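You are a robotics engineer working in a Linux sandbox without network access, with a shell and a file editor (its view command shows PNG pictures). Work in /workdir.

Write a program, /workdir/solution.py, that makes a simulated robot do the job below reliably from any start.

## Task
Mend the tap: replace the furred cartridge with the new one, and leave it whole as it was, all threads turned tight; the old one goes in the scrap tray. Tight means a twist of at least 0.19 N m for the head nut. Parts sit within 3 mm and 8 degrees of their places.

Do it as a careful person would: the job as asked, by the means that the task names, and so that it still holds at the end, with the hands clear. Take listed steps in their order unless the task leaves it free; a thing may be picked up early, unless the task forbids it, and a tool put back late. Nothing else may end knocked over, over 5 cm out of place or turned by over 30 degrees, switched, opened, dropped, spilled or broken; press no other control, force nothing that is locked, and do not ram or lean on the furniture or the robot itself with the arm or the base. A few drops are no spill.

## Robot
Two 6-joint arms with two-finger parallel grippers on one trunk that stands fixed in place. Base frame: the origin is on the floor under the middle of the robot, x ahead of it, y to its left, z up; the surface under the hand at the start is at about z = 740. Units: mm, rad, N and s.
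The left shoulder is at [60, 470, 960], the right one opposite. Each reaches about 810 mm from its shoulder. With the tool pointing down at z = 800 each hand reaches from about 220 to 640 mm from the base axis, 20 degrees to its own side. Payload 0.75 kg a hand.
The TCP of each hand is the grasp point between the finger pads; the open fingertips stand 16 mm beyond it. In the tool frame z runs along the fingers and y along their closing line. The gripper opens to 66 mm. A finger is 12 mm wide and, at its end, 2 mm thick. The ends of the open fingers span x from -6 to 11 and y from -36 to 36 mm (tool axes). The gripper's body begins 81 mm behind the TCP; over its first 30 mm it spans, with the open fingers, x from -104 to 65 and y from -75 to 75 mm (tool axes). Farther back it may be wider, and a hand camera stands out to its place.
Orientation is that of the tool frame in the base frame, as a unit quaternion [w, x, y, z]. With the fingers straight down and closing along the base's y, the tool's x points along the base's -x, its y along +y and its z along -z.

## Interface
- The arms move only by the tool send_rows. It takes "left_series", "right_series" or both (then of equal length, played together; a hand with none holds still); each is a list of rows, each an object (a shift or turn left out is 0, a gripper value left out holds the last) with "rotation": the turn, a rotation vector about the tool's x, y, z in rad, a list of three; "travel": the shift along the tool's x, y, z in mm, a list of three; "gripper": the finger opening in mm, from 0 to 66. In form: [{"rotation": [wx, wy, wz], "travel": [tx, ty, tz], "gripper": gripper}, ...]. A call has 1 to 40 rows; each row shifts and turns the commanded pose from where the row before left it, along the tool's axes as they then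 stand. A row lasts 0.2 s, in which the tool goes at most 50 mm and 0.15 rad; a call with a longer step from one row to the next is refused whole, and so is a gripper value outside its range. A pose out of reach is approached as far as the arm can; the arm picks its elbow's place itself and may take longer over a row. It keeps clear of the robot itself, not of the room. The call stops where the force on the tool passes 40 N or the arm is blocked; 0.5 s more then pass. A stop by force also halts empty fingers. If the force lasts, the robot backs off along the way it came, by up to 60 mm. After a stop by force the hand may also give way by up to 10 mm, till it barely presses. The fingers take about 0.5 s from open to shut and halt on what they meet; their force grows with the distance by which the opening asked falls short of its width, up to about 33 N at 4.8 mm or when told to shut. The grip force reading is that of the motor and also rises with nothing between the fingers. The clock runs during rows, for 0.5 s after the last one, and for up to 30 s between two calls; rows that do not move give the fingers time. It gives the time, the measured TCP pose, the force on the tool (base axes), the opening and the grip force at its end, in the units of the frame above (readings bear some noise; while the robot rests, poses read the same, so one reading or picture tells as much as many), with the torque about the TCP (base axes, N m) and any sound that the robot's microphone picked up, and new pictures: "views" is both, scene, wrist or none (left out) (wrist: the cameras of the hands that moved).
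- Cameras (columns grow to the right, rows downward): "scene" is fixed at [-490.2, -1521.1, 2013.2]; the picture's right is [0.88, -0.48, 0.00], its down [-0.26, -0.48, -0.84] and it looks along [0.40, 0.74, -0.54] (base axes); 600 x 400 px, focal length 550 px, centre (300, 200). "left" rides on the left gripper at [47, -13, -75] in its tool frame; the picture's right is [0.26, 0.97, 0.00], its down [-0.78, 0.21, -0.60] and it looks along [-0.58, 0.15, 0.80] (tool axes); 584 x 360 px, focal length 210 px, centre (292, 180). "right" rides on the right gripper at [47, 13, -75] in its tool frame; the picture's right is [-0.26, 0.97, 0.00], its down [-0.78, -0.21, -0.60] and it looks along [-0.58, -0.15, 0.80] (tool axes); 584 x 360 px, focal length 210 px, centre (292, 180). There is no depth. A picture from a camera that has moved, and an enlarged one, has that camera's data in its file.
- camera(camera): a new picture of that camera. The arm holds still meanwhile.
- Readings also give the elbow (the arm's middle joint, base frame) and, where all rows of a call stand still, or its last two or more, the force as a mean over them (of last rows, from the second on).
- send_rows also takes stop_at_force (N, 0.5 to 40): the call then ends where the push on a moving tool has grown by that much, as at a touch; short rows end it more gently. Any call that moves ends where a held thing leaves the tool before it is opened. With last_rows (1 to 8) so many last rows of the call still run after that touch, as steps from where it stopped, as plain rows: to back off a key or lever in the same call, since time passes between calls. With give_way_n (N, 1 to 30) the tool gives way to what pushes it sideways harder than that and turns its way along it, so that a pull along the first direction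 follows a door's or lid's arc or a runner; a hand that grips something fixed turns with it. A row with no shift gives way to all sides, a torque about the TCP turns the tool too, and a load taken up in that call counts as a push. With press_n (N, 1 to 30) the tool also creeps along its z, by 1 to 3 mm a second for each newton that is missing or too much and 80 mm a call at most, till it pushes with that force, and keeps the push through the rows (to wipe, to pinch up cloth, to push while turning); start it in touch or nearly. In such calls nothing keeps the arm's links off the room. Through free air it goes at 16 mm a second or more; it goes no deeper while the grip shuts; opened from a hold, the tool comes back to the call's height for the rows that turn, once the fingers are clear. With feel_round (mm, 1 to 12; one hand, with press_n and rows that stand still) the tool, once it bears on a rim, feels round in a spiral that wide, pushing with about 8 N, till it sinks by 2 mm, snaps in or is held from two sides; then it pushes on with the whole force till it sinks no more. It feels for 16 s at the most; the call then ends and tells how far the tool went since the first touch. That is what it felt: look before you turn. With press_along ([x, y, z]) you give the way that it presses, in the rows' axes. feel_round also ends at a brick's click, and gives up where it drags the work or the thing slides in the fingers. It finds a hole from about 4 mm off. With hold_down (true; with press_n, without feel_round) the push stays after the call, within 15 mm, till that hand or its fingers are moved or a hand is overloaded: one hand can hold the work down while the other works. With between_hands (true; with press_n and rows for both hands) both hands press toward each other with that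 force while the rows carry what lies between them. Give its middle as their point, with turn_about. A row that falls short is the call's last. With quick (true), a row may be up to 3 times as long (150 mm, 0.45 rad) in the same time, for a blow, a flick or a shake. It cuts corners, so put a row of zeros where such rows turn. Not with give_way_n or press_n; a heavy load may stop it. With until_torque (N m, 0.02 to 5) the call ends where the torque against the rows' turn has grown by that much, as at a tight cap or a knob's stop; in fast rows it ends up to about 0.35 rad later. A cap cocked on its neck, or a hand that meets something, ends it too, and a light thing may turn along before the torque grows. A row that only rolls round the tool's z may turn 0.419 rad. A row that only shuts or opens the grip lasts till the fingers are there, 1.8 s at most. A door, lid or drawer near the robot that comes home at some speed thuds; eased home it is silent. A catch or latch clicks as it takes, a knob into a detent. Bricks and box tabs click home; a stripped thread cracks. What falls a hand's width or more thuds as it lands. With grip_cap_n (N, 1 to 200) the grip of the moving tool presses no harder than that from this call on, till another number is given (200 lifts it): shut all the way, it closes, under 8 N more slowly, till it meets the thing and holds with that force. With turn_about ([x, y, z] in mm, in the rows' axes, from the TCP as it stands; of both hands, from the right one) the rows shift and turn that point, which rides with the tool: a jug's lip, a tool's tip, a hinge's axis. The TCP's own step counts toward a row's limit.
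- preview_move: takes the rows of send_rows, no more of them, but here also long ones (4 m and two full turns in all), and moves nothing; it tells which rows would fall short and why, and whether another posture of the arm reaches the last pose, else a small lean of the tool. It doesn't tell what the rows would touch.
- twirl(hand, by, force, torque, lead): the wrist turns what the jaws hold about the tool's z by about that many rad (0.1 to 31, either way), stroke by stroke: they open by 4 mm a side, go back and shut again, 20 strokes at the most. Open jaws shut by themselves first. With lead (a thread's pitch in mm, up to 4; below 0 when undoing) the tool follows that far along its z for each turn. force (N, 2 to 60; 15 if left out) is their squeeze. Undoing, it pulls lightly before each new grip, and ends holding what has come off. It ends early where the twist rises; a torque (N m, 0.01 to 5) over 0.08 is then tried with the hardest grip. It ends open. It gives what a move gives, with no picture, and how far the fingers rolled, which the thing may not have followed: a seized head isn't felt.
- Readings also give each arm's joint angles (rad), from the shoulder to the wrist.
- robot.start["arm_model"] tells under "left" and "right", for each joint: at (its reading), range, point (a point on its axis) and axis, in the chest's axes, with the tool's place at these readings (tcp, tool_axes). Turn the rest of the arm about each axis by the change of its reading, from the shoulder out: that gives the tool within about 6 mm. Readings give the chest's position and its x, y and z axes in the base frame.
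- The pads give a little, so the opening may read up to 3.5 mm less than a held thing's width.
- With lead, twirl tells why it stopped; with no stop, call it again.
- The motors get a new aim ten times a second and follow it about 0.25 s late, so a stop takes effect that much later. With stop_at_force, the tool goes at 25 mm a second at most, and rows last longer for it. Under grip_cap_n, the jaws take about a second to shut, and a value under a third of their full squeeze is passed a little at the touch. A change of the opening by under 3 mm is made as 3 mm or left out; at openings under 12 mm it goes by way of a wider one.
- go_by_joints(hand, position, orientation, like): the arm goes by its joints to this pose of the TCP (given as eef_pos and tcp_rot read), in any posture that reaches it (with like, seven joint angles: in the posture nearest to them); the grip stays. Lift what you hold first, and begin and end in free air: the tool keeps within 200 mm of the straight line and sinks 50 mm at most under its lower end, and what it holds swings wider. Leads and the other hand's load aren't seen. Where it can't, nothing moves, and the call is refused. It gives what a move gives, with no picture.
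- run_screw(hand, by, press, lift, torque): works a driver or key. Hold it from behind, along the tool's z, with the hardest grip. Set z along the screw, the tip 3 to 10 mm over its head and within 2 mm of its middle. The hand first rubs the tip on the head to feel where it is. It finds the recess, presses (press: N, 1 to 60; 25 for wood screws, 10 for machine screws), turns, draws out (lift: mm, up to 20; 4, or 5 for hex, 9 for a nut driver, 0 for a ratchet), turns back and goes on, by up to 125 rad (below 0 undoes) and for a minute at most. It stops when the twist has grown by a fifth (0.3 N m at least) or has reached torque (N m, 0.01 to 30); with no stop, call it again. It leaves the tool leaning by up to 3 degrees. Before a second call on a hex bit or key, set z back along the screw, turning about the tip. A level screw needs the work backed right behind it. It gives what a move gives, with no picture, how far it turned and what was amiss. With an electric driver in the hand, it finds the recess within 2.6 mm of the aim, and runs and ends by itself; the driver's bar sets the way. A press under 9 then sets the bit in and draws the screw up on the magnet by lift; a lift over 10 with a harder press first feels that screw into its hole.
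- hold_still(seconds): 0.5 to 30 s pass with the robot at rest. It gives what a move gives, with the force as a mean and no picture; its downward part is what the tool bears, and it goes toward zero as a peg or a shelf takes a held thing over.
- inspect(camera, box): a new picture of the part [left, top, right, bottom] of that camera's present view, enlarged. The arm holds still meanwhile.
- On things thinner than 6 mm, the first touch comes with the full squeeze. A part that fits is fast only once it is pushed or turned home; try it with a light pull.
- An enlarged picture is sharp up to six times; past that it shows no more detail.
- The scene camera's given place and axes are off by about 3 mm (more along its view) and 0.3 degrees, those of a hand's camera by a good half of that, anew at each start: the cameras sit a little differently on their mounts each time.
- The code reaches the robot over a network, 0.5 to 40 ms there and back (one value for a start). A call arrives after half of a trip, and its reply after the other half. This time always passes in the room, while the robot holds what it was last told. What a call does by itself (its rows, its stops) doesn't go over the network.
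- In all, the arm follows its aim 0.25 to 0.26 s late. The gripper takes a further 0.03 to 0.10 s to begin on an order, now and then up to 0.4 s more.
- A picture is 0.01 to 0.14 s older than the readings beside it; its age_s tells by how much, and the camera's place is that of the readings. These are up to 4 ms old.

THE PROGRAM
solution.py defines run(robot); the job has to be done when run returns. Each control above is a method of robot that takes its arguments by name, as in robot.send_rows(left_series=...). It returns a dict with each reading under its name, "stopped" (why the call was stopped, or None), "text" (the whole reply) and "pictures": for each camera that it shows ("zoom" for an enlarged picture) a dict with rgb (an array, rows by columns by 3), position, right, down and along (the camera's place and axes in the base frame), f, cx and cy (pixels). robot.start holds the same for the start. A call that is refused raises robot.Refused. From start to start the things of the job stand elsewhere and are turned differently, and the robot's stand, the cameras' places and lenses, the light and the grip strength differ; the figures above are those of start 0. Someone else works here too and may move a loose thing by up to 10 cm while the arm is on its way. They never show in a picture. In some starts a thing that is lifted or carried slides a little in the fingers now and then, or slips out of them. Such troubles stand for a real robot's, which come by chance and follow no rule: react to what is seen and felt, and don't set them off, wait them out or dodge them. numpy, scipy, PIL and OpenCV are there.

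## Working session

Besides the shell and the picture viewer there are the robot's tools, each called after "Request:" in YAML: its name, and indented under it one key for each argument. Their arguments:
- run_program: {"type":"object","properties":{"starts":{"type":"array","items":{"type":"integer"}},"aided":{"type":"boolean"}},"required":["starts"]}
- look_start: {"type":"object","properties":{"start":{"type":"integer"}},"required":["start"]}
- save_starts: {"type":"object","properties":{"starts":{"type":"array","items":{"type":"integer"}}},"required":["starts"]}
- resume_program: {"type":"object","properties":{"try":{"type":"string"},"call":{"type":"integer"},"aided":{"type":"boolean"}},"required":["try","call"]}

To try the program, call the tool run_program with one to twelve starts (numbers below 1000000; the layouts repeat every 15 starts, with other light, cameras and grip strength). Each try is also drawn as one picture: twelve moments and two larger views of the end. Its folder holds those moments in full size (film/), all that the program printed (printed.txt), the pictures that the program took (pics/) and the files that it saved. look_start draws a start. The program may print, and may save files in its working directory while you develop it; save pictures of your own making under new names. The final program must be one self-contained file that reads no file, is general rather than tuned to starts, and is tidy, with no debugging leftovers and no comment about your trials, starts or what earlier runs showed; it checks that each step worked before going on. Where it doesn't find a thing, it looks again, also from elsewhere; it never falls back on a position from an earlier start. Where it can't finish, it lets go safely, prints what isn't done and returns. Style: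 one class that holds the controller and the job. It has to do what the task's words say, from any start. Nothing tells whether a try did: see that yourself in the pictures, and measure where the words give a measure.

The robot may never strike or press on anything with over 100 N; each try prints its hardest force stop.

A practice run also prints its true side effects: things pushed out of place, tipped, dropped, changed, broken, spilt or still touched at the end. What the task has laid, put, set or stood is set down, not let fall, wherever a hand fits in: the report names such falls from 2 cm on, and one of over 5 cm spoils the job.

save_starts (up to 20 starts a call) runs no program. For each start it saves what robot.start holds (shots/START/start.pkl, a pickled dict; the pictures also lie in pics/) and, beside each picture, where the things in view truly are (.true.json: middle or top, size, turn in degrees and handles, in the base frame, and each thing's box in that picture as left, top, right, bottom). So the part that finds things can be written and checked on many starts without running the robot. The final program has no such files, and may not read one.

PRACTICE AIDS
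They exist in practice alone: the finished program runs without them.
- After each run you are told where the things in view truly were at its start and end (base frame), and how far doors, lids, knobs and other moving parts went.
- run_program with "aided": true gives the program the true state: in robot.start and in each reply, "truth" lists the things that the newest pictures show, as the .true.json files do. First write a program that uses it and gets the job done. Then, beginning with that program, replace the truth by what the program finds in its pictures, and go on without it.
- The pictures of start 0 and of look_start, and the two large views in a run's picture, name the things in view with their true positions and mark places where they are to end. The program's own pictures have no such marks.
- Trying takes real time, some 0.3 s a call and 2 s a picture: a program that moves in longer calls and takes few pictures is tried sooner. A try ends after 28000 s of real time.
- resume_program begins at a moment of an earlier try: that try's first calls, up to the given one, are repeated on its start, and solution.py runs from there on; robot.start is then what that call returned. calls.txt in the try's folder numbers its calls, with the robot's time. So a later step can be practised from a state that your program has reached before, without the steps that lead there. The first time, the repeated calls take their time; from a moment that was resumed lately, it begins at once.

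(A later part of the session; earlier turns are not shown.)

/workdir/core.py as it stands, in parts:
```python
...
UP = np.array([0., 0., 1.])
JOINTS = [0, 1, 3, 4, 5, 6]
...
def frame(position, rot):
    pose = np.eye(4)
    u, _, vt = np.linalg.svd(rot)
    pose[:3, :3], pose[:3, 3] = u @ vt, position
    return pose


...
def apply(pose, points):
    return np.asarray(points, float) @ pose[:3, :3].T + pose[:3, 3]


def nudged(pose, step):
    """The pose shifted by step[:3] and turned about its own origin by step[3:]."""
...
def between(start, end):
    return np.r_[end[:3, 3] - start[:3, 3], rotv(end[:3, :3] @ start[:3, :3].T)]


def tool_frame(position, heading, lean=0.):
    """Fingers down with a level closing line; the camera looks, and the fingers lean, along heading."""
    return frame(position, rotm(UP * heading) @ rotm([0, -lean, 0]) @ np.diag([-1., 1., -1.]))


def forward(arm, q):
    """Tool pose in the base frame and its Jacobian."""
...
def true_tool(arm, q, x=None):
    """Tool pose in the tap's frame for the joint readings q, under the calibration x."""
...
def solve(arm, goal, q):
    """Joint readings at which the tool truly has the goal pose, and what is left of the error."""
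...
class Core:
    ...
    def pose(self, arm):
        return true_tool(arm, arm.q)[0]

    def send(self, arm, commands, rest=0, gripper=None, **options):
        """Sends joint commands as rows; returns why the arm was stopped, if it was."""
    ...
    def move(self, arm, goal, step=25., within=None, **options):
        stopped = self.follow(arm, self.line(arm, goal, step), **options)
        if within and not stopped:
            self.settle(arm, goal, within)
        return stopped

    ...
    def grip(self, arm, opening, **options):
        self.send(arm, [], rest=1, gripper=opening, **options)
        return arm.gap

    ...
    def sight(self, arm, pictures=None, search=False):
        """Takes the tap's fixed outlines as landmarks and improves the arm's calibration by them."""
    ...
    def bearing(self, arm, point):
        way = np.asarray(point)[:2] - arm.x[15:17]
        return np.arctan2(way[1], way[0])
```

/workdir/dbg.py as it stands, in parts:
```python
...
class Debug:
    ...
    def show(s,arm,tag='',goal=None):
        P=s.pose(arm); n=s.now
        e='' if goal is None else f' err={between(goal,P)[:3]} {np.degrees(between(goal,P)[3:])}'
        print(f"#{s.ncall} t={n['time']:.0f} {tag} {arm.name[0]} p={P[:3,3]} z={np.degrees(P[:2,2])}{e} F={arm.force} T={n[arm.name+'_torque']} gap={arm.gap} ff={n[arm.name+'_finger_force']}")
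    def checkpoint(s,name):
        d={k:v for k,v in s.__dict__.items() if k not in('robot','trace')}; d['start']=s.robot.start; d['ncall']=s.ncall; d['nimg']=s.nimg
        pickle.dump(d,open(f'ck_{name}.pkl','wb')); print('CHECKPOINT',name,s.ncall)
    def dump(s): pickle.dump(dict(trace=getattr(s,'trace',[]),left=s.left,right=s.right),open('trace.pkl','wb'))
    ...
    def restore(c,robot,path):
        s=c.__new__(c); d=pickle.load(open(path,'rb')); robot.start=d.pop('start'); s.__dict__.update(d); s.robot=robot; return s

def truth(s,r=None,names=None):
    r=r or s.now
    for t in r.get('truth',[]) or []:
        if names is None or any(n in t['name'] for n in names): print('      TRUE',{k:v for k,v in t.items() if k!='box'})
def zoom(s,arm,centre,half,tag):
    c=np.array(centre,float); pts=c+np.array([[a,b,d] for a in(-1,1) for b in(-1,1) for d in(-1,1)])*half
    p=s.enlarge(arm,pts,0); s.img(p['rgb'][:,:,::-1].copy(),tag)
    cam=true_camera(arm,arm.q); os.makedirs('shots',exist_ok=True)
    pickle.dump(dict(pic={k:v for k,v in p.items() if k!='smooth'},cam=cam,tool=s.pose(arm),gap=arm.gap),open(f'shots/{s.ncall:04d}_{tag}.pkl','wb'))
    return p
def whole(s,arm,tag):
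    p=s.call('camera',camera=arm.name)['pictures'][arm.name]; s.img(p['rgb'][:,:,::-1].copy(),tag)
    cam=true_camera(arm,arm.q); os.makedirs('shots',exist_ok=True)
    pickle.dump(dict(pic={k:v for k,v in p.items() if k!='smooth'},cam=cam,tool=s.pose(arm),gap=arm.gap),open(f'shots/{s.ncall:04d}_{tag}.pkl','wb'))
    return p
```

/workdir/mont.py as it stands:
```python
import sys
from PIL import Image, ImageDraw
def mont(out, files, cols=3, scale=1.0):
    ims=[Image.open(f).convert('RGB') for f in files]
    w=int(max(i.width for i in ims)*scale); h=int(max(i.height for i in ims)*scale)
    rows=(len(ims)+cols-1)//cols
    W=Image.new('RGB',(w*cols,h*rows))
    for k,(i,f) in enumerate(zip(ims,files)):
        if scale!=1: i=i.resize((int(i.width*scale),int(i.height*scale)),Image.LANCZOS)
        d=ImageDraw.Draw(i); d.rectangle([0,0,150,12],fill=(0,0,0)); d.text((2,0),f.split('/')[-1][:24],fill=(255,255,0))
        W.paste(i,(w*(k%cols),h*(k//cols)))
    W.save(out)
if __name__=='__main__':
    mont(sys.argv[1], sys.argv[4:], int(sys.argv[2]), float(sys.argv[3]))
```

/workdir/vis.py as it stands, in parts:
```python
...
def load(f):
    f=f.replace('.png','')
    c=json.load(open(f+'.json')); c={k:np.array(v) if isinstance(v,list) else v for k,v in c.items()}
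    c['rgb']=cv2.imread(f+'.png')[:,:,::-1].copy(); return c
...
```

```bash
cd /workdir/runs/010_start4 && cat printed.txt | cut -c1-220; cd dbg; ls; python3 /workdir/mont.py /tmp/m.png 3 1 $(ls *.jpg | tail -6)
```

```text
[[-2.93 -1.7   0.15 -2.93 -1.71 -2.93]
 [ 2.93  1.1   2.99  2.93  2.08  2.93]] [0.89 0.79 0.96 0.02 1.44 0.02] [-0.02 -0.01 -1.  ]
#105 t=127 rolled q6=1.994 lag=[  3.88  -6.81  11.59   2.32 -11.97   4.47] r p=[  0.3    2.36 138.1 ] z=[ 0.22 -0.04] F=[-4.  -6.9  0.2] T=[-0.05, 0.07, 0.05] gap=60.3 ff=0.0
#106 t=128 grip q6=1.995 lag=[  2.81  -6.87  11.25   2.35 -16.09   4.07] r p=[ -0.72   2.02 137.97] z=[ 0.06 -0.24] F=[3.8 3.7 5.4] T=[-0.22, 0.54, 0.08] gap=42.0 ff=33.0
#107 t=129 step q6=1.995 lag=[  2.38  -6.92  11.37   3.45 -16.    -2.13] r p=[ -0.71   2.06 137.97] z=[ 0.12 -0.27] F=[-2.4 -4.3  3.3] T=[-0.04, 0.4, 0.13] gap=42.0 ff=32.8
#108 t=130 step q6=1.994 lag=[  2.35  -6.73  11.29   3.64 -16.18  -7.54] r p=[ -0.72   2.02 138.06] z=[ 0.12 -0.28] F=[ -8.2 -11.1   0.2] T=[0.12, 0.12, -0.07] gap=42.0 ff=32.9
#109 t=131 step q6=1.989 lag=[  2.22  -6.92  11.37   3.7  -16.01  -8.41] r p=[ -0.74   2.09 137.97] z=[ 0.13 -0.28] F=[3.6 5.1 5.1] T=[-0.17, 0.31, -0.15] gap=41.9 ff=33.3
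#110 t=132 step q6=1.988 lag=[  2.35  -6.71  10.8    3.53 -14.91 -13.07] r p=[ -0.65   2.14 137.92] z=[ 0.15 -0.24] F=[3.8 3.6 4.8] T=[-0.18, 0.36, -0.17] gap=41.9 ff=32.5
#111 t=133 step q6=1.983 lag=[  2.18  -6.79  11.42   3.45 -16.07 -14.33] r p=[ -0.79   2.14 138.06] z=[ 0.12 -0.26] F=[ -8.8 -10.5  -0.9] T=[0.17, -0.04, -0.2] gap=41.9 ff=32.8
#112 t=134 step q6=1.977 lag=[  1.55  -7.6   12.83   3.88 -16.73 -14.14] r p=[ -0.9    2.42 138.03] z=[ 0.14 -0.28] F=[-8.7 -9.9 -0.4] T=[0.14, -0.02, -0.23] gap=41.9 ff=32.6
#113 t=135 step q6=1.969 lag=[  1.18  -6.8   10.98   3.92 -14.78 -11.94] r p=[ -1.05   2.54 137.93] z=[ 0.17 -0.24] F=[3.2 5.6 4.7] T=[-0.1, 0.3, -0.17] gap=41.7 ff=32.0
#114 t=136 step q6=1.958 lag=[  1.5   -8.07  13.32   3.2  -15.79  -7.16] r p=[ -0.86   2.74 137.91] z=[ 0.14 -0.22] F=[-6.9 -7.7  0.1] T=[0.0, -0.2, -0.21] gap=41.6 ff=32.2
#115 t=137 step q6=1.953 lag=[  1.39  -8.12  13.23   3.24 -16.28  -8.4 ] r p=[ -0.98   2.67 137.86] z=[ 0.12 -0.24] F=[ -8.8 -10.3  -1.2] T=[0.14, -0.06, -0.28] gap=41.6 ff=32.0
#116 t=138 step q6=1.953 lag=[  1.27  -8.12  13.23   3.4  -16.29 -13.83] r p=[ -1.01   2.7  137.86] z=[ 0.13 -0.25] F=[ -8.6 -11.2   0.2] T=[0.16, -0.08, -0.27] gap=41.6 ff=31.2
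#117 t=139 step q6=1.944 lag=[  1.31  -8.22  13.31   3.18 -15.72 -11.45] r p=[ -0.94   2.81 137.83] z=[ 0.14 -0.22] F=[4.5 5.9 6.5] T=[-0.21, 0.25, -0.23] gap=41.4 ff=31.5
#118 t=140 step q6=1.939 lag=[  0.83  -9.    15.17   3.42 -17.76 -11.85] r p=[ -1.12   2.93 137.95] z=[ 0.12 -0.27] F=[-10.7 -11.5  -0.6] T=[0.17, -0.16, -0.23] gap=41.4 ff=31.7
#119 t=141 step q6=1.911 lag=[  0.2  -10.24  17.87   1.33 -19.51 -14.41] r p=[ -1.58   3.58 138.06] z=[ 0.01 -0.21] F=[-1.7 -0.6  3.9] T=[-0.2, 0.02, -0.34] gap=41.3 ff=31.3
#120 t=142 step q6=1.883 lag=[ -0.84  -9.59  16.65   1.2  -17.85 -15.88] r p=[ -2.     4.02 138.06] z=[ 0.05 -0.15] F=[3.3 5.7 5.1] T=[-0.2, 0.19, -0.47] gap=41.3 ff=30.8
#121 t=142 step q6=1.855 lag=[ -0.72  -9.95  16.71   0.64 -17.71 -18.22] r p=[ -2.02   4.05 137.88] z=[ 0.02 -0.14] F=[4.4 6.9 5.2] T=[-0.21, 0.2, -0.48] gap=41.3 ff=30.5
#122 t=143 step q6=1.828 lag=[ -1.11 -10.58  18.02   1.08 -19.02 -21.1 ] r p=[ -2.12   4.15 137.91] z=[ 0.02 -0.18] F=[-8.2 -7.9  0.6] T=[0.21, -0.2, -0.43] gap=41.3 ff=30.7
#123 t=144 step q6=1.798 lag=[ -1.28  -9.9   16.42   1.86 -18.42 -21.08] r p=[ -2.21   3.94 137.82] z=[ 0.04 -0.22] F=[4.1 7.7 5.8] T=[-0.18, 0.13, -0.46] gap=41.3 ff=30.6
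#124 t=151 stroke q6=-2.012 lag=[  9.28  -7.75  15.32  11.7  -14.35  -9.55] r p=[  4.26  -0.4  138.7 ] z=[ 0.58 -0.3 ] F=[ -8.3 -10.5  -0.1] T=[-0.3, -0.09, -0.09] gap=41.3 ff=30.8
#125 t=152 pull q6=-2.012 lag=[  9.5  -13.57   2.56  10.9    2.79  -9.46] r p=[  4.11  -0.52 138.71] z=[ 0.49 -0.33] F=[-5.5 -9.2 -6.8] T=[0.13, -0.34, -0.07] gap=41.3 ff=30.4
      TRUE {'name': 'return spring', 'centre': [396.0, -40.0, 898.0], 'size': [19.0, 18.0, 22.0], 'yaw': 130.0, 'tilt': 0, 'foot_top_z': [887.0, 909.0]}
      TRUE {'name': 'head nut', 'centre': [396.0, -40.0, 873.0], 'size': [44.0, 42.0, 43.0], 'yaw': 130.0, 'tilt': 0, 'foot_top_z': [852.0, 895.0]}
#129 t=160 back q6=1.984 lag=[  2.68  -9.84  14.56   4.7  -13.64  10.29] r p=[  0.25   2.61 139.31] z=[ 0.27 -0.2 ] F=[-2.3 -3.2 -0.1] T=[-0.04, 0.04, 0.09] gap=56.3 ff=0.1
#130 t=161 grip q6=1.995 lag=[  1.39 -10.11  14.68   3.65 -17.39  -0.77] r p=[ -0.93   2.6  139.19] z=[ 0.08 -0.33] F=[4.  5.3 4.1] T=[-0.31, 0.15, 0.02] gap=42.3 ff=33.1
#131 t=168 stroke q6=-1.993 lag=[  7.2   -8.48  14.76   8.47 -15.28  -7.81] r p=[  2.63   0.42 140.13] z=[ 0.36 -0.28] F=[-3.  -4.4  0.2] T=[0.05, -0.16, -0.06] gap=41.9 ff=31.9
#132 t=169 pull q6=-1.995 lag=[  7.32 -15.66   4.91   8.33  -0.57  -5.68] r p=[  2.64   0.37 140.25] z=[ 0.27 -0.38] F=[ -8.3 -11.6  -9.4] T=[0.38, -0.26, -0.07] gap=41.9 ff=31.2
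      TRUE {'name': 'return spring', 'centre': [396.0, -40.0, 899.0], 'size': [19.0, 18.0, 22.0], 'yaw': -6.0, 'tilt': 0, 'foot_top_z': [888.0, 910.0]}
      TRUE {'name': 'head nut', 'centre': [396.0, -40.0, 875.0], 'size': [44.0, 42.0, 43.0], 'yaw': -6.0, 'tilt': 0, 'foot_top_z': [853.0, 896.0]}
#136 t=178 back q6=1.997 lag=[  2.85 -11.64  11.78   2.84  -9.03  -1.08] r p=[  0.09   2.85 139.49] z=[ 0.18 -0.13] F=[-1.3 -2.  -0.8] T=[0.1, 0.01, 0.06] gap=55.9 ff=0.0
#137 t=179 grip q6=1.997 lag=[  2.57 -11.74  11.9    3.5  -12.83  -1.61] r p=[ -0.38   2.29 139.47] z=[ 0.08 -0.32] F=[3.3 2.3 2.4] T=[-0.14, 0.36, 0.02] gap=43.3 ff=32.9
#138 t=186 stroke q6=-1.991 lag=[  6.08  -9.57  12.3    8.89 -15.01 -10.36] r p=[  1.81   0.26 140.8 ] z=[ 0.26 -0.44] F=[1.2 0.1 0.8] T=[0.0, -0.12, -0.09] gap=43.3 ff=33.0
#139 t=186 pull q6=-1.991 lag=[  6.31 -15.07  -0.6    7.74   1.98 -10.22] r p=[  1.63   0.19 140.95] z=[ 0.16 -0.46] F=[ -8.2 -11.5  -9.2] T=[0.31, -0.34, -0.06] gap=43.3 ff=32.8
      TRUE {'name': 'return spring', 'centre': [396.0, -40.0, 901.0], 'size': [19.0, 18.0, 22.0], 'yaw': -138.0, 'tilt': 0, 'foot_top_z': [890.0, 912.0]}
      TRUE {'name': 'head nut', 'centre': [396.0, -40.0, 876.0], 'size': [44.0, 42.0, 43.0], 'yaw': -138.0, 'tilt': 0, 'foot_top_z': [855.0, 898.0]}
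#143 t=195 back q6=1.984 lag=[  2.49 -12.17  15.56   1.49 -15.45   4.89] r p=[ -0.51   2.83 142.32] z=[ 0.01 -0.22] F=[-4.1 -5.9  0. ] T=[0.1, -0.07, 0.06] gap=56.1 ff=0.0
#144 t=196 grip q6=1.987 lag=[  2.11 -12.22  15.67   2.52 -15.36   2.45] r p=[ -0.49   2.86 142.33] z=[ 0.06 -0.25] F=[-3.6 -5.7  0.5] T=[0.26, -0.1, 0.1] gap=41.4 ff=33.1
#145 t=203 stroke q6=-1.994 lag=[  7.4   -8.77  12.31   8.1  -15.35  -3.24] r p=[  2.25  -0.11 143.24] z=[ 0.24 -0.39] F=[-4.3 -6.5  0.5] T=[0.04, -0.23, -0.09] gap=41.4 ff=33.0
#146 t=204 pull q6=-1.995 lag=[  7.54 -21.59  13.13   7.04 -11.2   -2.43] r p=[  2.21   0.04 143.42] z=[-0.08 -0.7 ] F=[ -9.2 -13.2  -7.2] T=[0.37, -0.23, -0.12] gap=41.4 ff=32.7
      TRUE {'name': 'return spring', 'centre': [396.0, -40.0, 902.0], 'size': [19.0, 18.0, 22.0], 'yaw': 91.0, 'tilt': 0, 'foot_top_z': [891.0, 913.0]}
      TRUE {'name': 'head nut', 'centre': [396.0, -40.0, 878.0], 'size': [44.0, 42.0, 43.0], 'yaw': 91.0, 'tilt': 0, 'foot_top_z': [856.0, 899.0]}
#150 t=213 back q6=1.986 lag=[  2.73 -17.05  14.11   1.15 -13.18  11.72] r p=[ -0.63   2.58 141.2 ] z=[-0.15 -0.39] F=[ 0.9  0.2 -0.8] T=[-0.06, 0.03, 0.1] gap=56.4 ff=0.1
#151 t=214 grip q6=1.994 lag=[  2.53 -17.2   14.39   1.59 -14.85   3.92] r p=[ -0.83   2.37 141.2 ] z=[-0.18 -0.48] F=[-1.1 -2.3  0.8] T=[0.14, -0.03, 0.02] gap=42.0 ff=32.9
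#152 t=221 stroke q6=-1.993 lag=[  6.36 -13.63  12.32   8.4   -9.8   -3.43] r p=[  2.32   0.79 142.57] z=[ 0.28 -0.37] F=[5.4 4.9 0.6] T=[-0.19, -0.02, -0.1] gap=41.7 ff=31.8
#153 t=222 pull q6=-1.993 lag=[  7.18 -19.09   1.87   8.37   2.34  -3.15] r p=[  2.38   0.15 143.46] z=[ 0.15 -0.54] F=[-1.9 -4.3 -4.6] T=[0.1, -0.18, -0.11] gap=41.7 ff=31.8
      TRUE {'name': 'return spring', 'centre': [396.0, -40.0, 905.0], 'size': [19.0, 18.0, 22.0], 'yaw': -44.0, 'tilt': 1, 'foot_top_z': [894.0, 916.0]}
      TRUE {'name': 'head nut', 'centre': [396.0, -40.0, 880.0], 'size': [44.0, 42.0, 43.0], 'yaw': -44.0, 'tilt': 1, 'foot_top_z': [859.0, 902.0]}
#157 t=230 back q6=1.988 lag=[  3.3  -14.33  10.59   3.86  -7.7    9.28] r p=[  0.31   2.4  143.66] z=[ 0.14 -0.28] F=[ 1.1 -0.1 -0.2] T=[-0.07, 0.06, 0.08] gap=55.7 ff=0.0
#158 t=232 grip q6=1.993 lag=[  2.58 -14.12  10.89   5.56 -11.14   3.76] r p=[ -0.1    1.97 143.87] z=[ 0.11 -0.47] F=[-0.6 -0.6  1.2] T=[-0.05, 0.13, 0.03] gap=43.3 ff=32.6
#159 t=238 stroke q6=-1.989 lag=[  7.38 -11.16   9.08   5.5   -8.66  -7.73] r p=[  2.08   0.51 144.97] z=[ 0.17 -0.25] F=[3.1 3.1 0.1] T=[-0.09, 0.13, -0.06] gap=43.3 ff=33.0
#160 t=239 pull q6=-1.995 lag=[  6.21 -17.12  10.34   3.66 -15.32  -1.5 ] r p=[  0.41   0.04 149.07] z=[-0.32 -0.69] F=[-6.2 -9.  -3.3] T=[0.03, -0.09, -0.09] gap=43.3 ff=33.0
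      TRUE {'name': 'return spring', 'centre': [394.0, -39.0, 909.0], 'size': [19.0, 18.0, 22.0], 'yaw': -176.0, 'tilt': 1, 'foot_top_z': [898.0, 920.0]}
      TRUE {'name': 'head nut', 'centre': [394.0, -40.0, 884.0], 'size': [44.0, 42.0, 43.0], 'yaw': -176.0, 'tilt': 1, 'foot_top_z': [863.0, 906.0]}
CHECKPOINT off 161
#162 t=240 lift q6=-1.997 lag=[  6.14 -19.54   3.91   3.42  -9.89   0.47] r p=[ -0.    -0.35 149.83] z=[-0.45 -0.84] F=[-5.9 -6.9 -3.5] T=[0.04, -0.06, -0.07] gap=43.3 ff=33.2
#163 t=241 lift q6=-1.997 lag=[  6.41 -21.48   9.67   3.89 -14.42   0.5 ] r p=[  0.42  -0.2  154.48] z=[-0.46 -0.89] F=[-5.1 -8.  -3.4] T=[0.07, -0.1, -0.06] gap=43.3 ff=32.7
#164 t=242 lift q6=-1.997 lag=[  6.07 -24.4   14.63   3.76 -17.89   0.34] r p=[  0.45   0.18 158.34] z=[-0.51 -0.95] F=[-5.8 -8.1 -5. ] T=[0.03, -0.07, -0.08] gap=43.3 ff=33.1
#165 t=243 lift q6=-1.996 lag=[  5.67 -26.98  21.16   3.62 -20.92   0.16] r p=[  0.74   0.93 162.87] z=[-0.48 -0.9 ] F=[-6.5 -8.2 -4.5] T=[0.04, -0.1, -0.05] gap=43.3 ff=33.1
#166 t=244 lift q6=-1.996 lag=[  5.87 -28.54  18.05   3.46 -19.84   0.21] r p=[  0.47   0.47 165.08] z=[-0.62 -1.05] F=[-4.2 -6.4 -4.8] T=[0.04, -0.1, -0.07] gap=43.3 ff=33.3
#167 t=245 lift q6=-1.997 lag=[  6.09 -29.43  22.34   3.15 -21.33   0.26] r p=[  0.91   0.93 169.87] z=[-0.57 -0.96] F=[-5.2 -5.2 -3.9] T=[0.0, -0.12, -0.07] gap=43.3 ff=33.1
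#168 t=246 lift q6=-1.997 lag=[  5.77 -30.77  21.06   2.98 -21.37   0.84] r p=[  0.56   0.82 172.76] z=[-0.67 -1.07] F=[-3.1 -4.4 -4.2] T=[0.02, -0.1, -0.1] gap=43.3 ff=32.9
#169 t=247 lift q6=-1.997 lag=[  5.09 -31.35  16.22   3.51 -18.66   0.55] r p=[  0.06   0.63 175.  ] z=[-0.74 -1.21] F=[-4.7 -5.2 -4.9] T=[0.06, -0.08, -0.03] gap=43.3 ff=32.9
#170 t=248 lift q6=-1.997 lag=[  5.36 -32.22  13.57   2.98 -16.47   0.63] r p=[  0.04   0.53 177.73] z=[-0.81 -1.25] F=[-1.9 -2.6 -5.4] T=[0.04, -0.11, -0.03] gap=43.3 ff=33.4
#171 t=249 lift q6=-1.997 lag=[  5.3  -32.89  13.29   3.33 -17.64   0.56] r p=[ -0.08   0.32 181.28] z=[-0.87 -1.36] F=[-1.4 -3.5 -5.3] T=[0.04, -0.1, -0.05] gap=43.3 ff=33.2
#173 t=255 up q6=0.010 lag=[  4.23 -27.39  19.63   2.7  -16.81  14.09] r p=[  2.22  -0.21 231.97] z=[ 0.04 -0.06] F=[ 3.3  2.6 -1.2] T=[-0.06, 0.15, 0.11] gap=43.3 ff=32.6
      TRUE {'name': 'return spring', 'centre': [399.0, -39.0, 992.0], 'size': [19.0, 18.0, 22.0], 'yaw': 69.0, 'tilt': 0, 'foot_top_z': [981.0, 1003.0]}
      TRUE {'name': 'head nut', 'centre': [399.0, -39.0, 968.0], 'size': [44.0, 42.0, 43.0], 'yaw': 68.0, 'tilt': 0, 'foot_top_z': [946.0, 989.0]}
      TRUE {'name': 'furred cartridge', 'centre': [396.0, -40.0, 871.0], 'size': [31.0, 31.0, 91.0], 'yaw': -90.0, 'tilt': 0, 'foot_top_z': [826.0, 917.0]}
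CHECKPOINT nutup 176
0126_028_obs.jpg
0133_029_obs.jpg
0140_030_obs.jpg
0147_031_obs.jpg
0154_032_obs.jpg
0161_033_obs.jpg
0172_034_obsz.jpg
0174_035_obsz.jpg
0175_036_obs.jpg
0176_037_held.jpg
```

View /tmp/m.png

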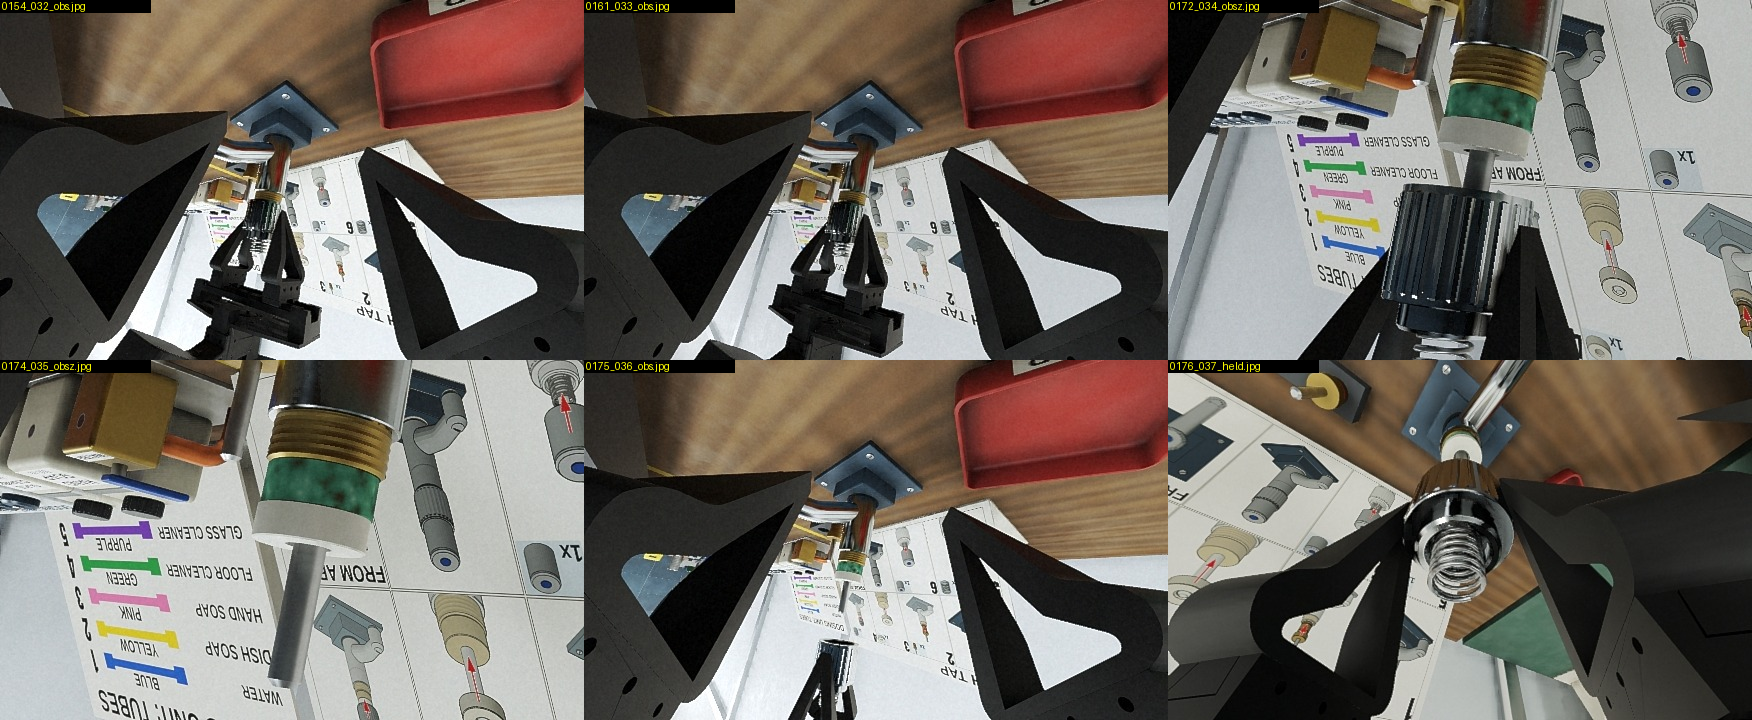

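```bash
cd /workdir && cat > solution.py <<'EOF'
import sys,os; sys.path.insert(0,'/workdir')
from dbg import *
class J(Debug,Core): pass
def run(robot):
    s=J.restore(robot,'/workdir/runs/010_start4/ck_nutup.pkl')
    try:
        L,R=s.left,s.right
        b=s.bearing(R,[0,0]); e6=np.eye(6)[5]
        def lift(d):
            return s.send(R,[solve(R,nudged(true_tool(R,R.command)[0],UP*d),R.command)[0]],rest=1)
        def sh(t): s.show(R,t+f' lag={(R.command-R.q)*1e3}')
        zoom(s,R,apply(s.pose(R),[0,0,-5]),[22,22,22],'nutheld')
        P=[-70,-210]; bp=s.bearing(R,P)
        s.move(R,tool_frame([*P,200],bp)); g=tool_frame([*P,34],bp); s.move(R,g,within=1.5); sh('over')
        for k in range(8):
            lift(-3); sh('down')
            if R.force[2]>6: break
        s.grip(R,62); s.move(R,tool_frame([*P,90],bp),10); zoom(s,R,[*P,25],[25,25,30],'nutdown'); whole(s,R,'nutdown'); truth(s,names=['nut','spring'])
        s.move(R,tool_frame([*P,230],bp))
        g=tool_frame([0,0,200],b); s.move(R,g,within=1.); s.sight(R); zoom(s,R,[0,0,145],[18,18,18],'ringtop'); whole(s,R,'w'); truth(s,names=['ring'])
        g=tool_frame([0,0,149],b); s.grip(R,46); s.move(R,g,10,within=.7); sh('at')
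        zoom(s,L,[0,0,140],[25,25,40],'obsz')
        s.checkpoint('atring')
        s.grip(R,0); sh('grip'); zoom(s,L,[0,0,140],[25,25,40],'obsz')
        for k in range(4): lift(3); sh('lift')
        g=tool_frame([0,0,215],b); s.move(R,g,10); sh('up')
        zoom(s,R,apply(s.pose(R),[0,0,10]),[18,18,18],'ringheld'); whole(s,L,'obs'); truth(s,names=['ring','furred'])
        P=[50,-135]; bp=s.bearing(R,P)
        s.move(R,tool_frame([*P,215],bp)); s.move(R,tool_frame([*P,150],bp)); s.sight(R);whole(s,R,'w')
        g=tool_frame([*P,118],bp); s.move(R,g,10,within=.6); sh('over'); whole(s,R,'w'); truth(s,names=['ring'])
        s.checkpoint('ringover')
        for k in range(20):
            lift(-3); sh('down')
            if R.force[2]>7: break
        whole(s,R,'w'); truth(s,names=['ring'])
    finally: s.dump()
EOF
```

```text
(no output)
```

Request:
resume_program:
  try: "010_start4"
  call: 176
  aided: true

```text
start 4: the program ran to its end; ended at 322 s after 73 calls; force stops 0; side effects: tp new is still touched; picture: runs/011_start4/film.png
truly, at the start (base frame, mm): new cartridge middle [446.0, -175.0, 789.0], turned -90.0 degrees; head nut middle [396.0, -40.0, 871.0], turned -90.0 degrees; push cap middle [396.0, -40.0, 904.0], turned -90.0 degrees; scrap top [414.0, 162.0, 744.0], turned -109.0 degrees; leaflet middle [619.0, -127.0, 873.0], turned -88.0 degrees; blue connector middle [398.0, -424.0, 748.0], turned -90.0 degrees; scrap tray middle [414.0, 162.0, 755.0], turned -109.0 degrees; blue tube middle [270.0, -460.0, 743.0]; blue connector middle [398.0, -496.0, 748.0], turned -90.0 degrees
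truly, at the end (base frame, mm): new cartridge middle [443.0, -177.0, 790.0], turned -101.0 degrees; thrust ring middle [513.0, -78.0, 755.0], turned -92.0 degrees; return spring middle [330.0, -246.0, 786.0], turned 56.0 degrees; head nut middle [329.0, -246.0, 761.0], turned 56.0 degrees; push cap middle [327.0, -180.0, 758.0], turned -96.0 degrees; furred cartridge middle [460.0, -104.0, 757.0], turned 138.0 degrees; scrap top [414.0, 162.0, 744.0], turned -109.0 degrees; leaflet middle [619.0, -127.0, 873.0], turned -88.0 degrees; scrap tray middle [414.0, 162.0, 755.0], turned -109.0 degrees; blue connector middle [398.0, -424.0, 748.0], turned -90.0 degrees; blue connector middle [398.0, -496.0, 748.0], turned -90.0 degrees; blue tube middle [270.0, -460.0, 743.0]; pink connector middle [398.0, -554.0, 748.0], turned -90.0 degrees
24 44.28 10.73] r p=[  56.51 -129.46  113.48] z=[1.74 1.37] F=[-1.2  0.   2. ] T=[-0.1, 0.03, -0.03] gap=0.0 ff=23.1
#235 t=310 down lag=[ 1.95 42.43 59.46  4.27 42.77 10.72] r p=[  56.8  -129.26  110.4 ] z=[1.7  1.34] F=[-3.  -0.9  1.9] T=[-0.14, 0.05, -0.08] gap=0.0 ff=22.3
#236 t=311 down lag=[ 2.05 42.49 60.98  4.33 41.48 10.73] r p=[  57.22 -129.02  107.8 ] z=[1.71 1.35] F=[-1.7  0.   2.7] T=[-0.16, 0.05, -0.08] gap=0.0 ff=22.3
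#237 t=312 down lag=[ 2.01 41.64 63.21  4.33 39.99 10.7 ] r p=[  57.66 -128.67  104.93] z=[1.71 1.34] F=[-1.2 -0.8  2.3] T=[-0.13, 0.06, -0.02] gap=0.0 ff=22.3
#238 t=313 down lag=[ 1.96 42.34 64.37  4.54 41.14 10.64] r p=[  58.4  -128.12  102.56] z=[1.85 1.44] F=[ 0.9 -0.2  3.4] T=[-0.09, 0.05, 0.0] gap=0.0 ff=22.8
#239 t=314 down lag=[ 2.12 42.04 65.97  4.42 39.16 10.69] r p=[  58.7  -127.97   99.79] z=[1.82 1.42] F=[-1.  -0.1  3.7] T=[-0.11, 0.05, 0.01] gap=0.0 ff=23.1
#240 t=315 down lag=[ 1.58 42.61 65.8   4.63 40.39 10.46] r p=[  58.96 -127.49   96.98] z=[1.9  1.47] F=[-0.2  0.5  2.6] T=[-0.14, 0.03, -0.04] gap=0.0 ff=22.8
#241 t=316 down lag=[ 1.77 41.89 67.19  4.31 37.7  10.55] r p=[  59.04 -127.47   93.92] z=[1.79 1.42] F=[-1.3  0.1  2.6] T=[-0.11, 0.02, 0.0] gap=0.0 ff=22.5
#242 t=316 down lag=[ 1.78 38.2  68.49  4.74 36.51 10.48] r p=[  59.05 -127.56   89.35] z=[1.64 1.28] F=[-2.  -1.3  1.8] T=[-0.09, 0.06, -0.02] gap=0.0 ff=22.8
#243 t=318 down lag=[ 1.55 36.29 69.88  4.45 35.22 10.43] r p=[  59.09 -127.32   85.7 ] z=[1.55 1.23] F=[-3.4 -2.7  3. ] T=[-0.1, 0.06, -0.02] gap=0.0 ff=22.9
#244 t=318 down lag=[ 1.45 38.33 70.63  4.64 34.57 10.34] r p=[  59.58 -126.93   83.86] z=[1.65 1.29] F=[-1.4 -2.1  2.1] T=[-0.14, 0.04, 0.02] gap=0.0 ff=22.8
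#245 t=319 down lag=[ 2.05 36.12 71.91  4.7  34.5  10.54] r p=[  60.04 -126.97   80.03] z=[1.61 1.26] F=[-3.6 -2.   1.5] T=[-0.11, 0.03, 0.01] gap=0.0 ff=22.8
#246 t=320 down lag=[ 1.48 32.57 73.62  5.13 30.71 10.24] r p=[  59.54 -127.07   75.61] z=[1.36 1.05] F=[-7.7 -4.5  2.2] T=[-0.02, -0.01, -0.02] gap=0.0 ff=22.5
#247 t=321 down lag=[ 1.69 33.49 74.81  4.4  31.44 10.43] r p=[  60.25 -126.52   73.33] z=[1.47 1.18] F=[-5.2 -3.4  1.9] T=[-0.13, 0.02, -0.05] gap=0.0 ff=23.1
#248 t=322 down lag=[ 2.16 33.6  75.21  3.35 30.37 10.76] r p=[  60.41 -126.47   70.42] z=[1.42 1.2 ] F=[-5.  -3.4  2.3] T=[-0.1, 0.06, -0.03] gap=0.0 ff=22.8
      TRUE {'name': 'thrust ring', 'centre': [513.0, -78.0, 755.0], 'size': [31.0, 29.0, 9.0], 'yaw': -92.0, 'tilt': 90, 'foot_top_z': [735.0, 774.0]}
```

```bash
cd /workdir/runs/011_start4 && head -24 printed.txt | cut -c1-200; cd dbg; ls; python3 /workdir/mont.py /tmp/m.png 3 1 $(ls *.jpg | grep -v sight)
```

```text
#186 t=266 over lag=[  5.64 -14.9    7.34  -1.37  -4.97   4.79] r p=[ -70.95 -209.32   34.75] z=[ 0.15 -0.06] F=[ 4.3  1.6 -5.4] T=[-0.03, 0.1, -0.03] gap=43.3 ff=33.1
#187 t=267 down lag=[ 5.24 -6.03  8.03 -1.57 -2.    4.77] r p=[ -69.11 -207.63   34.99] z=[0.7  0.39] F=[ 2.6  1.6 -2. ] T=[-0.07, 0.08, -0.01] gap=43.3 ff=33.0
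#188 t=268 down lag=[ 5.32  2.66  7.97 -1.83 -1.75  4.94] r p=[ -67.86 -206.62   35.04] z=[1.09 0.71] F=[1.9 0.6 0.7] T=[-0.07, 0.11, -0.02] gap=43.3 ff=33.0
#189 t=268 down lag=[ 4.54  7.63  8.28 -1.98 -2.24  4.77] r p=[ -67.28 -205.78   33.84] z=[1.3  0.89] F=[1.6 0.3 2. ] T=[-0.04, 0.09, 0.03] gap=43.3 ff=32.6
#190 t=269 down lag=[ 4.34  9.94  7.39 -1.9  -2.02  5.44] r p=[ -67.23 -205.66   31.49] z=[1.38 0.95] F=[0.4 0.3 2.3] T=[-0.02, 0.1, 0.01] gap=43.3 ff=32.7
#191 t=270 down lag=[ 4.32 11.17  7.99 -1.72 -5.72  5.45] r p=[ -67.38 -205.8    29.  ] z=[1.3  0.88] F=[ 1.1 -0.2  1.7] T=[-0.04, 0.11, 0.03] gap=43.3 ff=33.4
#192 t=271 down lag=[ 4.53 10.56  8.56 -1.68 -5.97  5.59] r p=[ -67.24 -205.79   25.87] z=[1.29 0.86] F=[1.3 0.  4.2] T=[-0.03, 0.13, -0.01] gap=43.3 ff=33.1
#193 t=272 down lag=[  4.62  18.35   7.52  -1.97 -10.13   5.79] r p=[ -67.03 -205.63   25.42] z=[1.4  0.96] F=[-0.3 -2.2 11.1] T=[0.05, 0.28, -0.02] gap=43.3 ff=33.3
      TRUE {'name': 'return spring', 'centre': [330.0, -246.0, 786.0], 'size': [19.0, 18.0, 22.0], 'yaw': 56.0, 'tilt': 0, 'foot_top_z': [775.0, 797.0]}
      TRUE {'name': 'head nut', 'centre': [329.0, -246.0, 761.0], 'size': [44.0, 42.0, 43.0], 'yaw': 56.0, 'tilt': 0, 'foot_top_z': [740.0, 783.0]}
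   sight#202 r at [ -0.03  -0.95 199.69] good=147 shift=[-0.17 -0.15 -0.12] rot=[-0.02  0.05 -0.  ]
      TRUE {'name': 'thrust ring', 'centre': [395.0, -40.0, 876.0], 'size': [31.0, 29.0, 9.0], 'yaw': -90.0, 'tilt': 0, 'foot_top_z': [872.0, 881.0]}
#206 t=285 at lag=[ -0.24  -6.27  30.31   1.28 -21.54   5.07] r p=[  0.25  -0.3  148.29] z=[-0.38 -0.34] F=[1.  2.  2.2] T=[0.0, 0.12, -0.08] gap=46.2 ff=0.1
CHECKPOINT atring 207
#208 t=286 grip lag=[ -0.55  -4.56  24.24   2.42 -13.7    4.95] r p=[  0.43  -0.16 147.43] z=[-0.2  -0.23] F=[6.5 9.7 7.7] T=[-0.05, 0.17, -0.01] gap=29.7 ff=33.4
#210 t=287 lift lag=[-0.64 -6.06 17.25  2.71 -3.87  4.93] r p=[  0.51  -0.07 147.53] z=[-0.14 -0.18] F=[5.5 6.3 4.9] T=[0.07, 0.05, -0.05] gap=29.7 ff=33.3
#211 t=288 lift lag=[-0.8  -8.3  11.31  2.66  1.87  4.89] r p=[  0.14  -0.38 147.54] z=[-0.23 -0.29] F=[ 0.2  0.4 -1.2] T=[0.19, -0.13, -0.02] gap=29.7 ff=33.3
#212 t=289 lift lag=[ -0.84 -10.02   5.02   2.64   9.16   4.89] r p=[  0.    -0.52 147.73] z=[-0.26 -0.32] F=[-0.3 -0.6 -2.2] T=[0.31, -0.19, 0.01] gap=29.7 ff=32.9
#213 t=290 lift lag=[ -1.14 -12.17   0.7    2.22  12.24   4.82] r p=[ -0.55  -0.8  148.27] z=[-0.4  -0.45] F=[-1.2 -0.1 -4.2] T=[0.28, -0.21, 0.02] gap=29.7 ff=33.6
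#214 t=293 up lag=[ -1.32 -10.48   1.32   4.86  -9.04   4.94] r p=[ -0.08  -0.57 210.39] z=[-0.28 -0.46] F=[ -9.  -11.2  -5.4] T=[0.09, -0.02, 0.01] gap=29.5 ff=32.8
      TRUE {'name': 'thrust ring', 'centre': [395.0, -41.0, 939.0], 'size': [31.0, 29.0, 9.0], 'yaw': -94.0, 'tilt': 3, 'foot_top_z': [933.0, 944.0]}
      TRUE {'name': 'furred cartridge', 'centre': [396.0, -41.0, 934.0], 'size': [31.0, 31.0, 91.0], 'yaw': -93.0, 'tilt': 3, 'foot_top_z': [887.0, 980.0]}
   sight#219 r at [  49.51 -132.38  156.7 ] good=139 shift=[0.01 0.03 0.16] rot=[ 0.02 -0.04  0.02]
   STOP 225 send_rows stopped in row 1 (right hand): the held thing left the tool; the commanded pose is now the measured one
0177_038_nutheld.jpg
0196_039_nutdown.jpg
0197_040_nutdown.jpg
0202_041_sight.jpg
0203_042_ringtop.jpg
0204_043_w.jpg
0207_044_obsz.jpg
0209_045_obsz.jpg
0215_046_ringheld.jpg
0216_047_obs.jpg
0219_048_sight.jpg
0220_049_w.jpg
0228_050_w.jpg
0249_051_w.jpg
```

View /tmp/m.png

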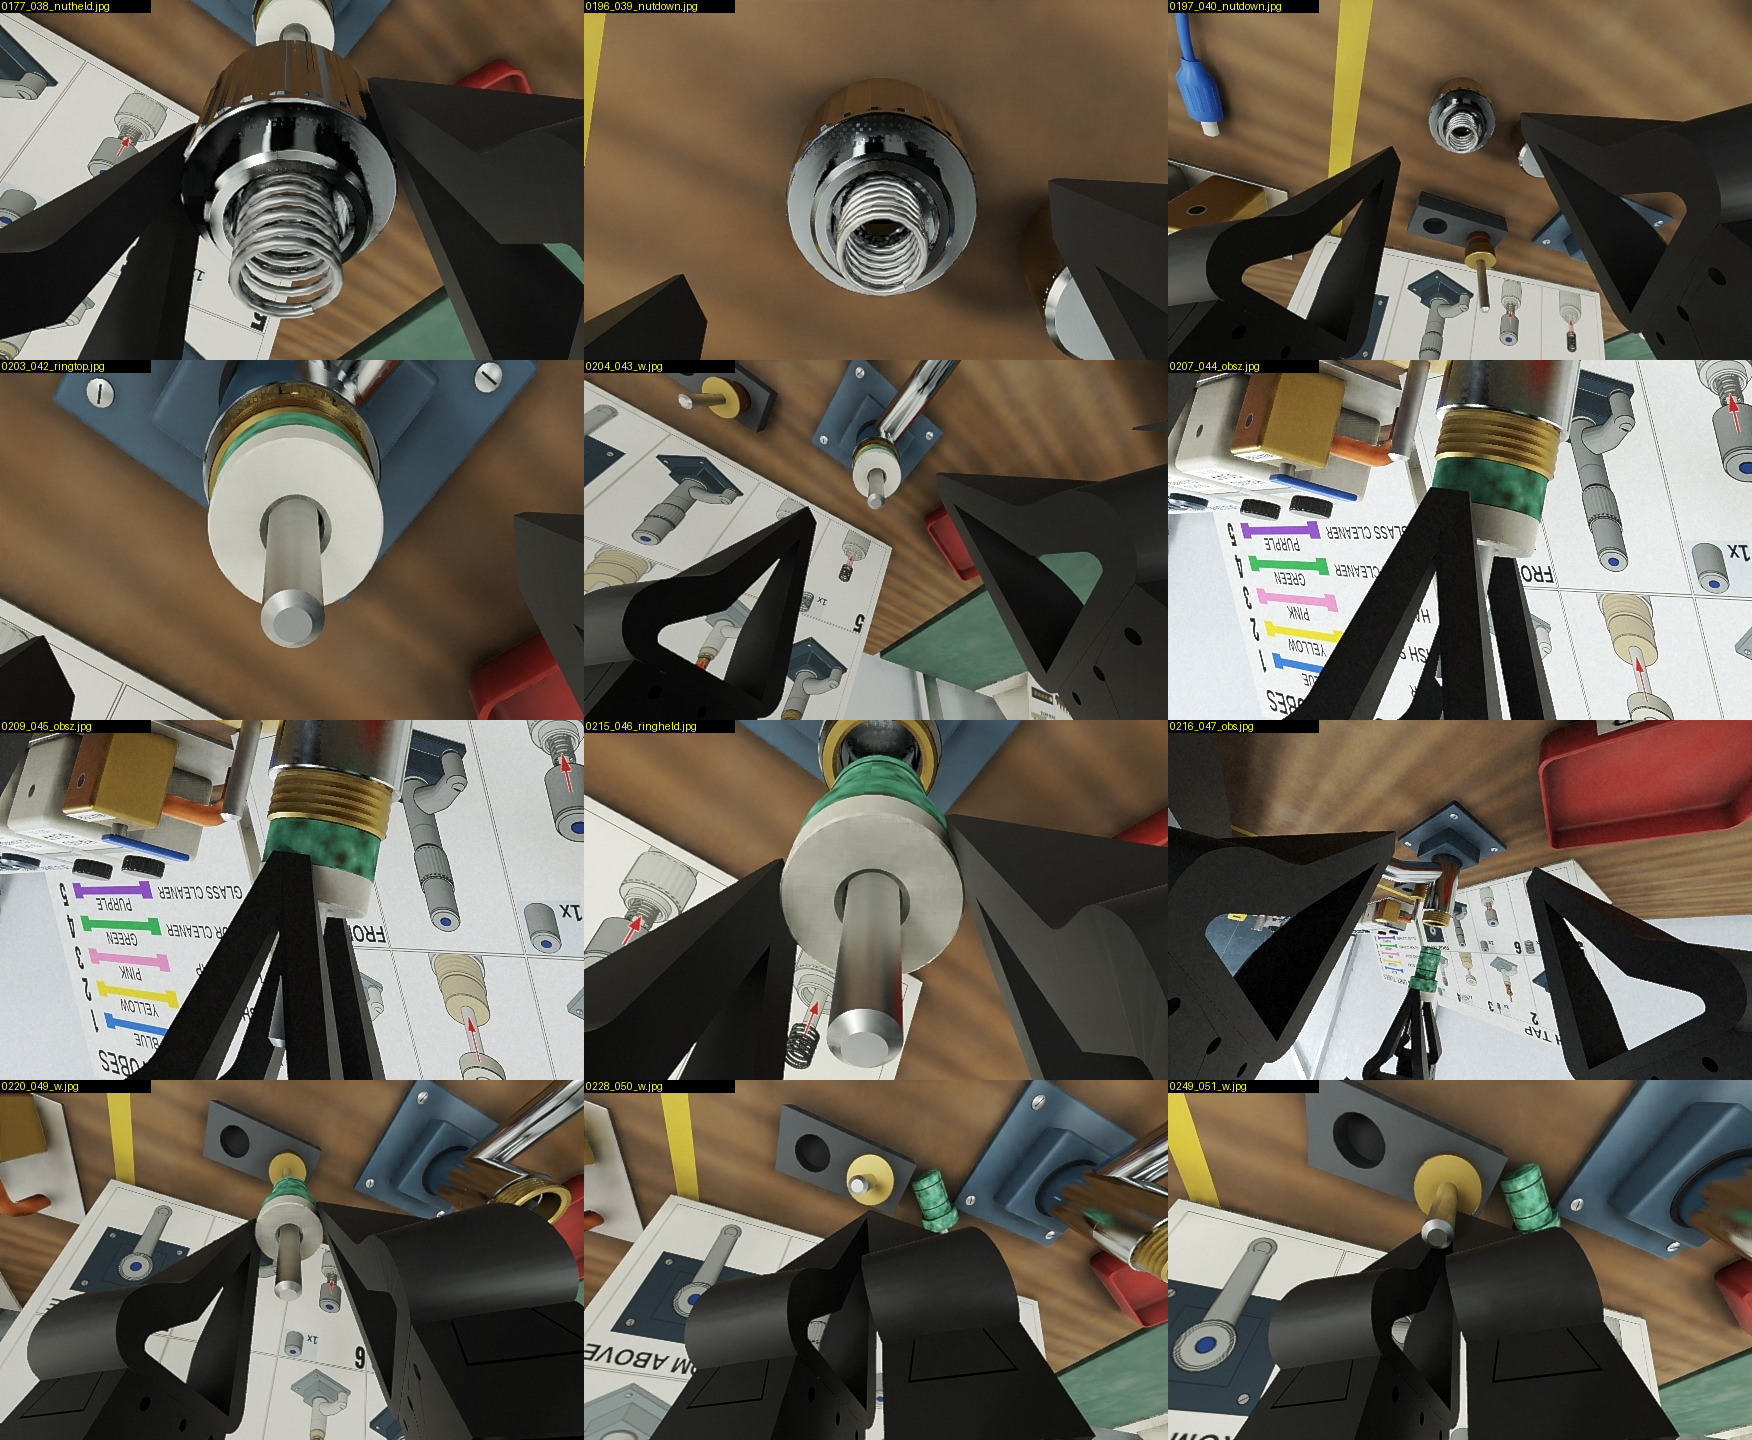

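```bash
cd /workdir && cat > an5.py <<'EOF'
import pickle,glob,numpy as np
from core import *
np.set_printoptions(precision=2,suppress=True,linewidth=200)
for f in ['runs/008_start4','runs/009_start4','runs/010_start4','runs/011_start4','runs/006_start2']:
    d=pickle.load(open(f+'/trace.pkl','rb')); res=[]
    for n in ('right','left'):
      arm=d[n]; res=[]
      for t in d['trace']:
        r=t['r']
        if n+'_eef_pos' not in r: continue
        w,x,y,z=r[n+'_tcp_rot']; pose=frame(r[n+'_eef_pos'],Rotation.from_quat([x,y,z,w]).as_matrix())
        q=np.array(r[n+'_joint angles'])[JOINTS]
        res.append(between(forward(arm,q)[0],pose)*[1,1,1,1e3,1e3,1e3])
      res=np.array(res); print(f,n,res.mean(0),res.std(0),np.abs(res).max(0))
arm=d['right']
print(arm.points,arm.axes,arm.tool,arm.at)
o=arm.tool[:3,3]-arm.points[5]; print('tcp off axis',o-(o@arm.axes[5])*arm.axes[5], np.cross(arm.tool[:3,2],arm.axes[5])*1e3)
EOF
python3 an5.py; grep -n "#22[0-9]" -A1 runs/011_start4/printed.txt | cut -c1-200
```

```text
runs/008_start4 right [ 0.04  0.05  0.13  0.07  0.31 -0.42] [0.25 0.19 0.31 0.98 1.01 1.09] [0.59 0.5  0.86 2.1  2.14 3.64]
runs/008_start4 left [-0.11 -0.06  0.04 -0.03 -0.22  0.56] [0.24 0.18 0.32 0.86 0.92 1.29] [0.53 0.41 0.78 2.23 2.38 2.22]
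runs/009_start4 right [ 0.08 -0.02  0.14 -0.02 -0.14 -0.15] [0.27 0.26 0.32 1.02 1.07 0.84] [0.67 0.65 0.86 2.14 2.57 2.19]
runs/009_start4 left [-0.4   0.04  0.11  0.85 -0.11 -0.72] [0.24 0.26 0.35 1.14 0.81 0.33] [0.83 0.51 0.74 2.84 1.67 0.96]
runs/010_start4 right [-0.21  0.12  0.1  -0.19  0.05  0.08] [0.27 0.26 0.34 1.15 1.17 1.04] [0.76 0.6  0.95 2.91 3.2  2.89]
runs/010_start4 left [ 0.03  0.09  0.12  1.02 -0.43 -0.15] [0.38 0.17 0.29 0.75 0.73 0.83] [0.51 0.45 0.67 1.64 1.33 1.58]
runs/011_start4 right [-0.18  0.28  0.06 -0.12  0.4  -0.02] [0.29 0.29 0.33 1.15 1.19 0.95] [0.81 0.83 0.91 3.25 3.79 2.45]
runs/011_start4 left [ 0.12  0.35  0.09  1.64 -0.22  0.42] [0. 0. 0. 0. 0. 0.] [0.12 0.35 0.09 1.64 0.22 0.42]
runs/006_start2 right [-0.29 -0.03 -0.02  0.16  0.31 -0.08] [0.25 0.2  0.3  0.95 0.86 1.08] [0.82 0.7  0.82 3.29 2.16 2.4 ]
runs/006_start2 left [-0.08 -0.08  0.12 -0.    0.48 -0.28] [0.32 0.2  0.34 0.98 1.03 0.95] [0.88 0.67 1.13 3.48 3.22 2.1 ]
[[  60.29 -469.98  911.8 ]
 [  60.29 -469.98  959.9 ]
 [ 158.74 -339.64 1218.5 ]
 [ 278.87 -180.39 1232.7 ]
 [ 339.04 -100.76 1239.8 ]
 [ 337.84 -102.46 1135.  ]] [[ 0.    0.    1.  ]
 [-0.8   0.6   0.  ]
 [-0.8   0.6   0.  ]
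 [ 0.6   0.8   0.07]
 [-0.8   0.6  -0.  ]
 [-0.01 -0.02 -1.  ]] [[  -1.     -0.01   -0.01  336.84]
 [  -0.01    1.     -0.02 -104.07]
 [   0.01   -0.02   -1.   1040.1 ]
 [   0.      0.      0.      1.  ]] [ 0.92  0.37  1.13 -0.    1.66  0.92]
tcp off axis [ 0.06 -0.01 -0.  ] [-0.03  0.79 -0.01]
27:#227 t=303 over lag=[ 2.08 22.88 42.44  7.81 42.83 11.12] r p=[  50.17 -135.11  117.26] z=[ 0.14 -0.06] F=[-0.2 -0.8 -3.5] T=[-0.04, 0.03, 0.03] gap=0.0 ff=23.3
28-      TRUE {'name': 'thrust ring', 'centre': [513.0, -78.0, 755.0], 'size': [31.0, 29.0, 9.0], 'yaw': -92.0, 'tilt': 90, 'foot_top_z': [735.0, 774.0]}
--
30:#229 t=304 down lag=[ 1.89 26.88 46.42  7.76 40.62 11.02] r p=[  51.22 -134.19  117.29] z=[0.4  0.14] F=[-0.8 -1.4 -2.1] T=[-0.1, 0.06, 0.02] gap=0.0 ff=22.9
31-#230 t=305 down lag=[ 2.05 32.97 48.74  7.11 42.15 10.46] r p=[  52.66 -133.06  117.91] z=[0.84 0.51] F=[-0.9 -0.9 -1. ] T=[-0.09, 0.06, -0.01] gap=0.0 ff=23.0
```

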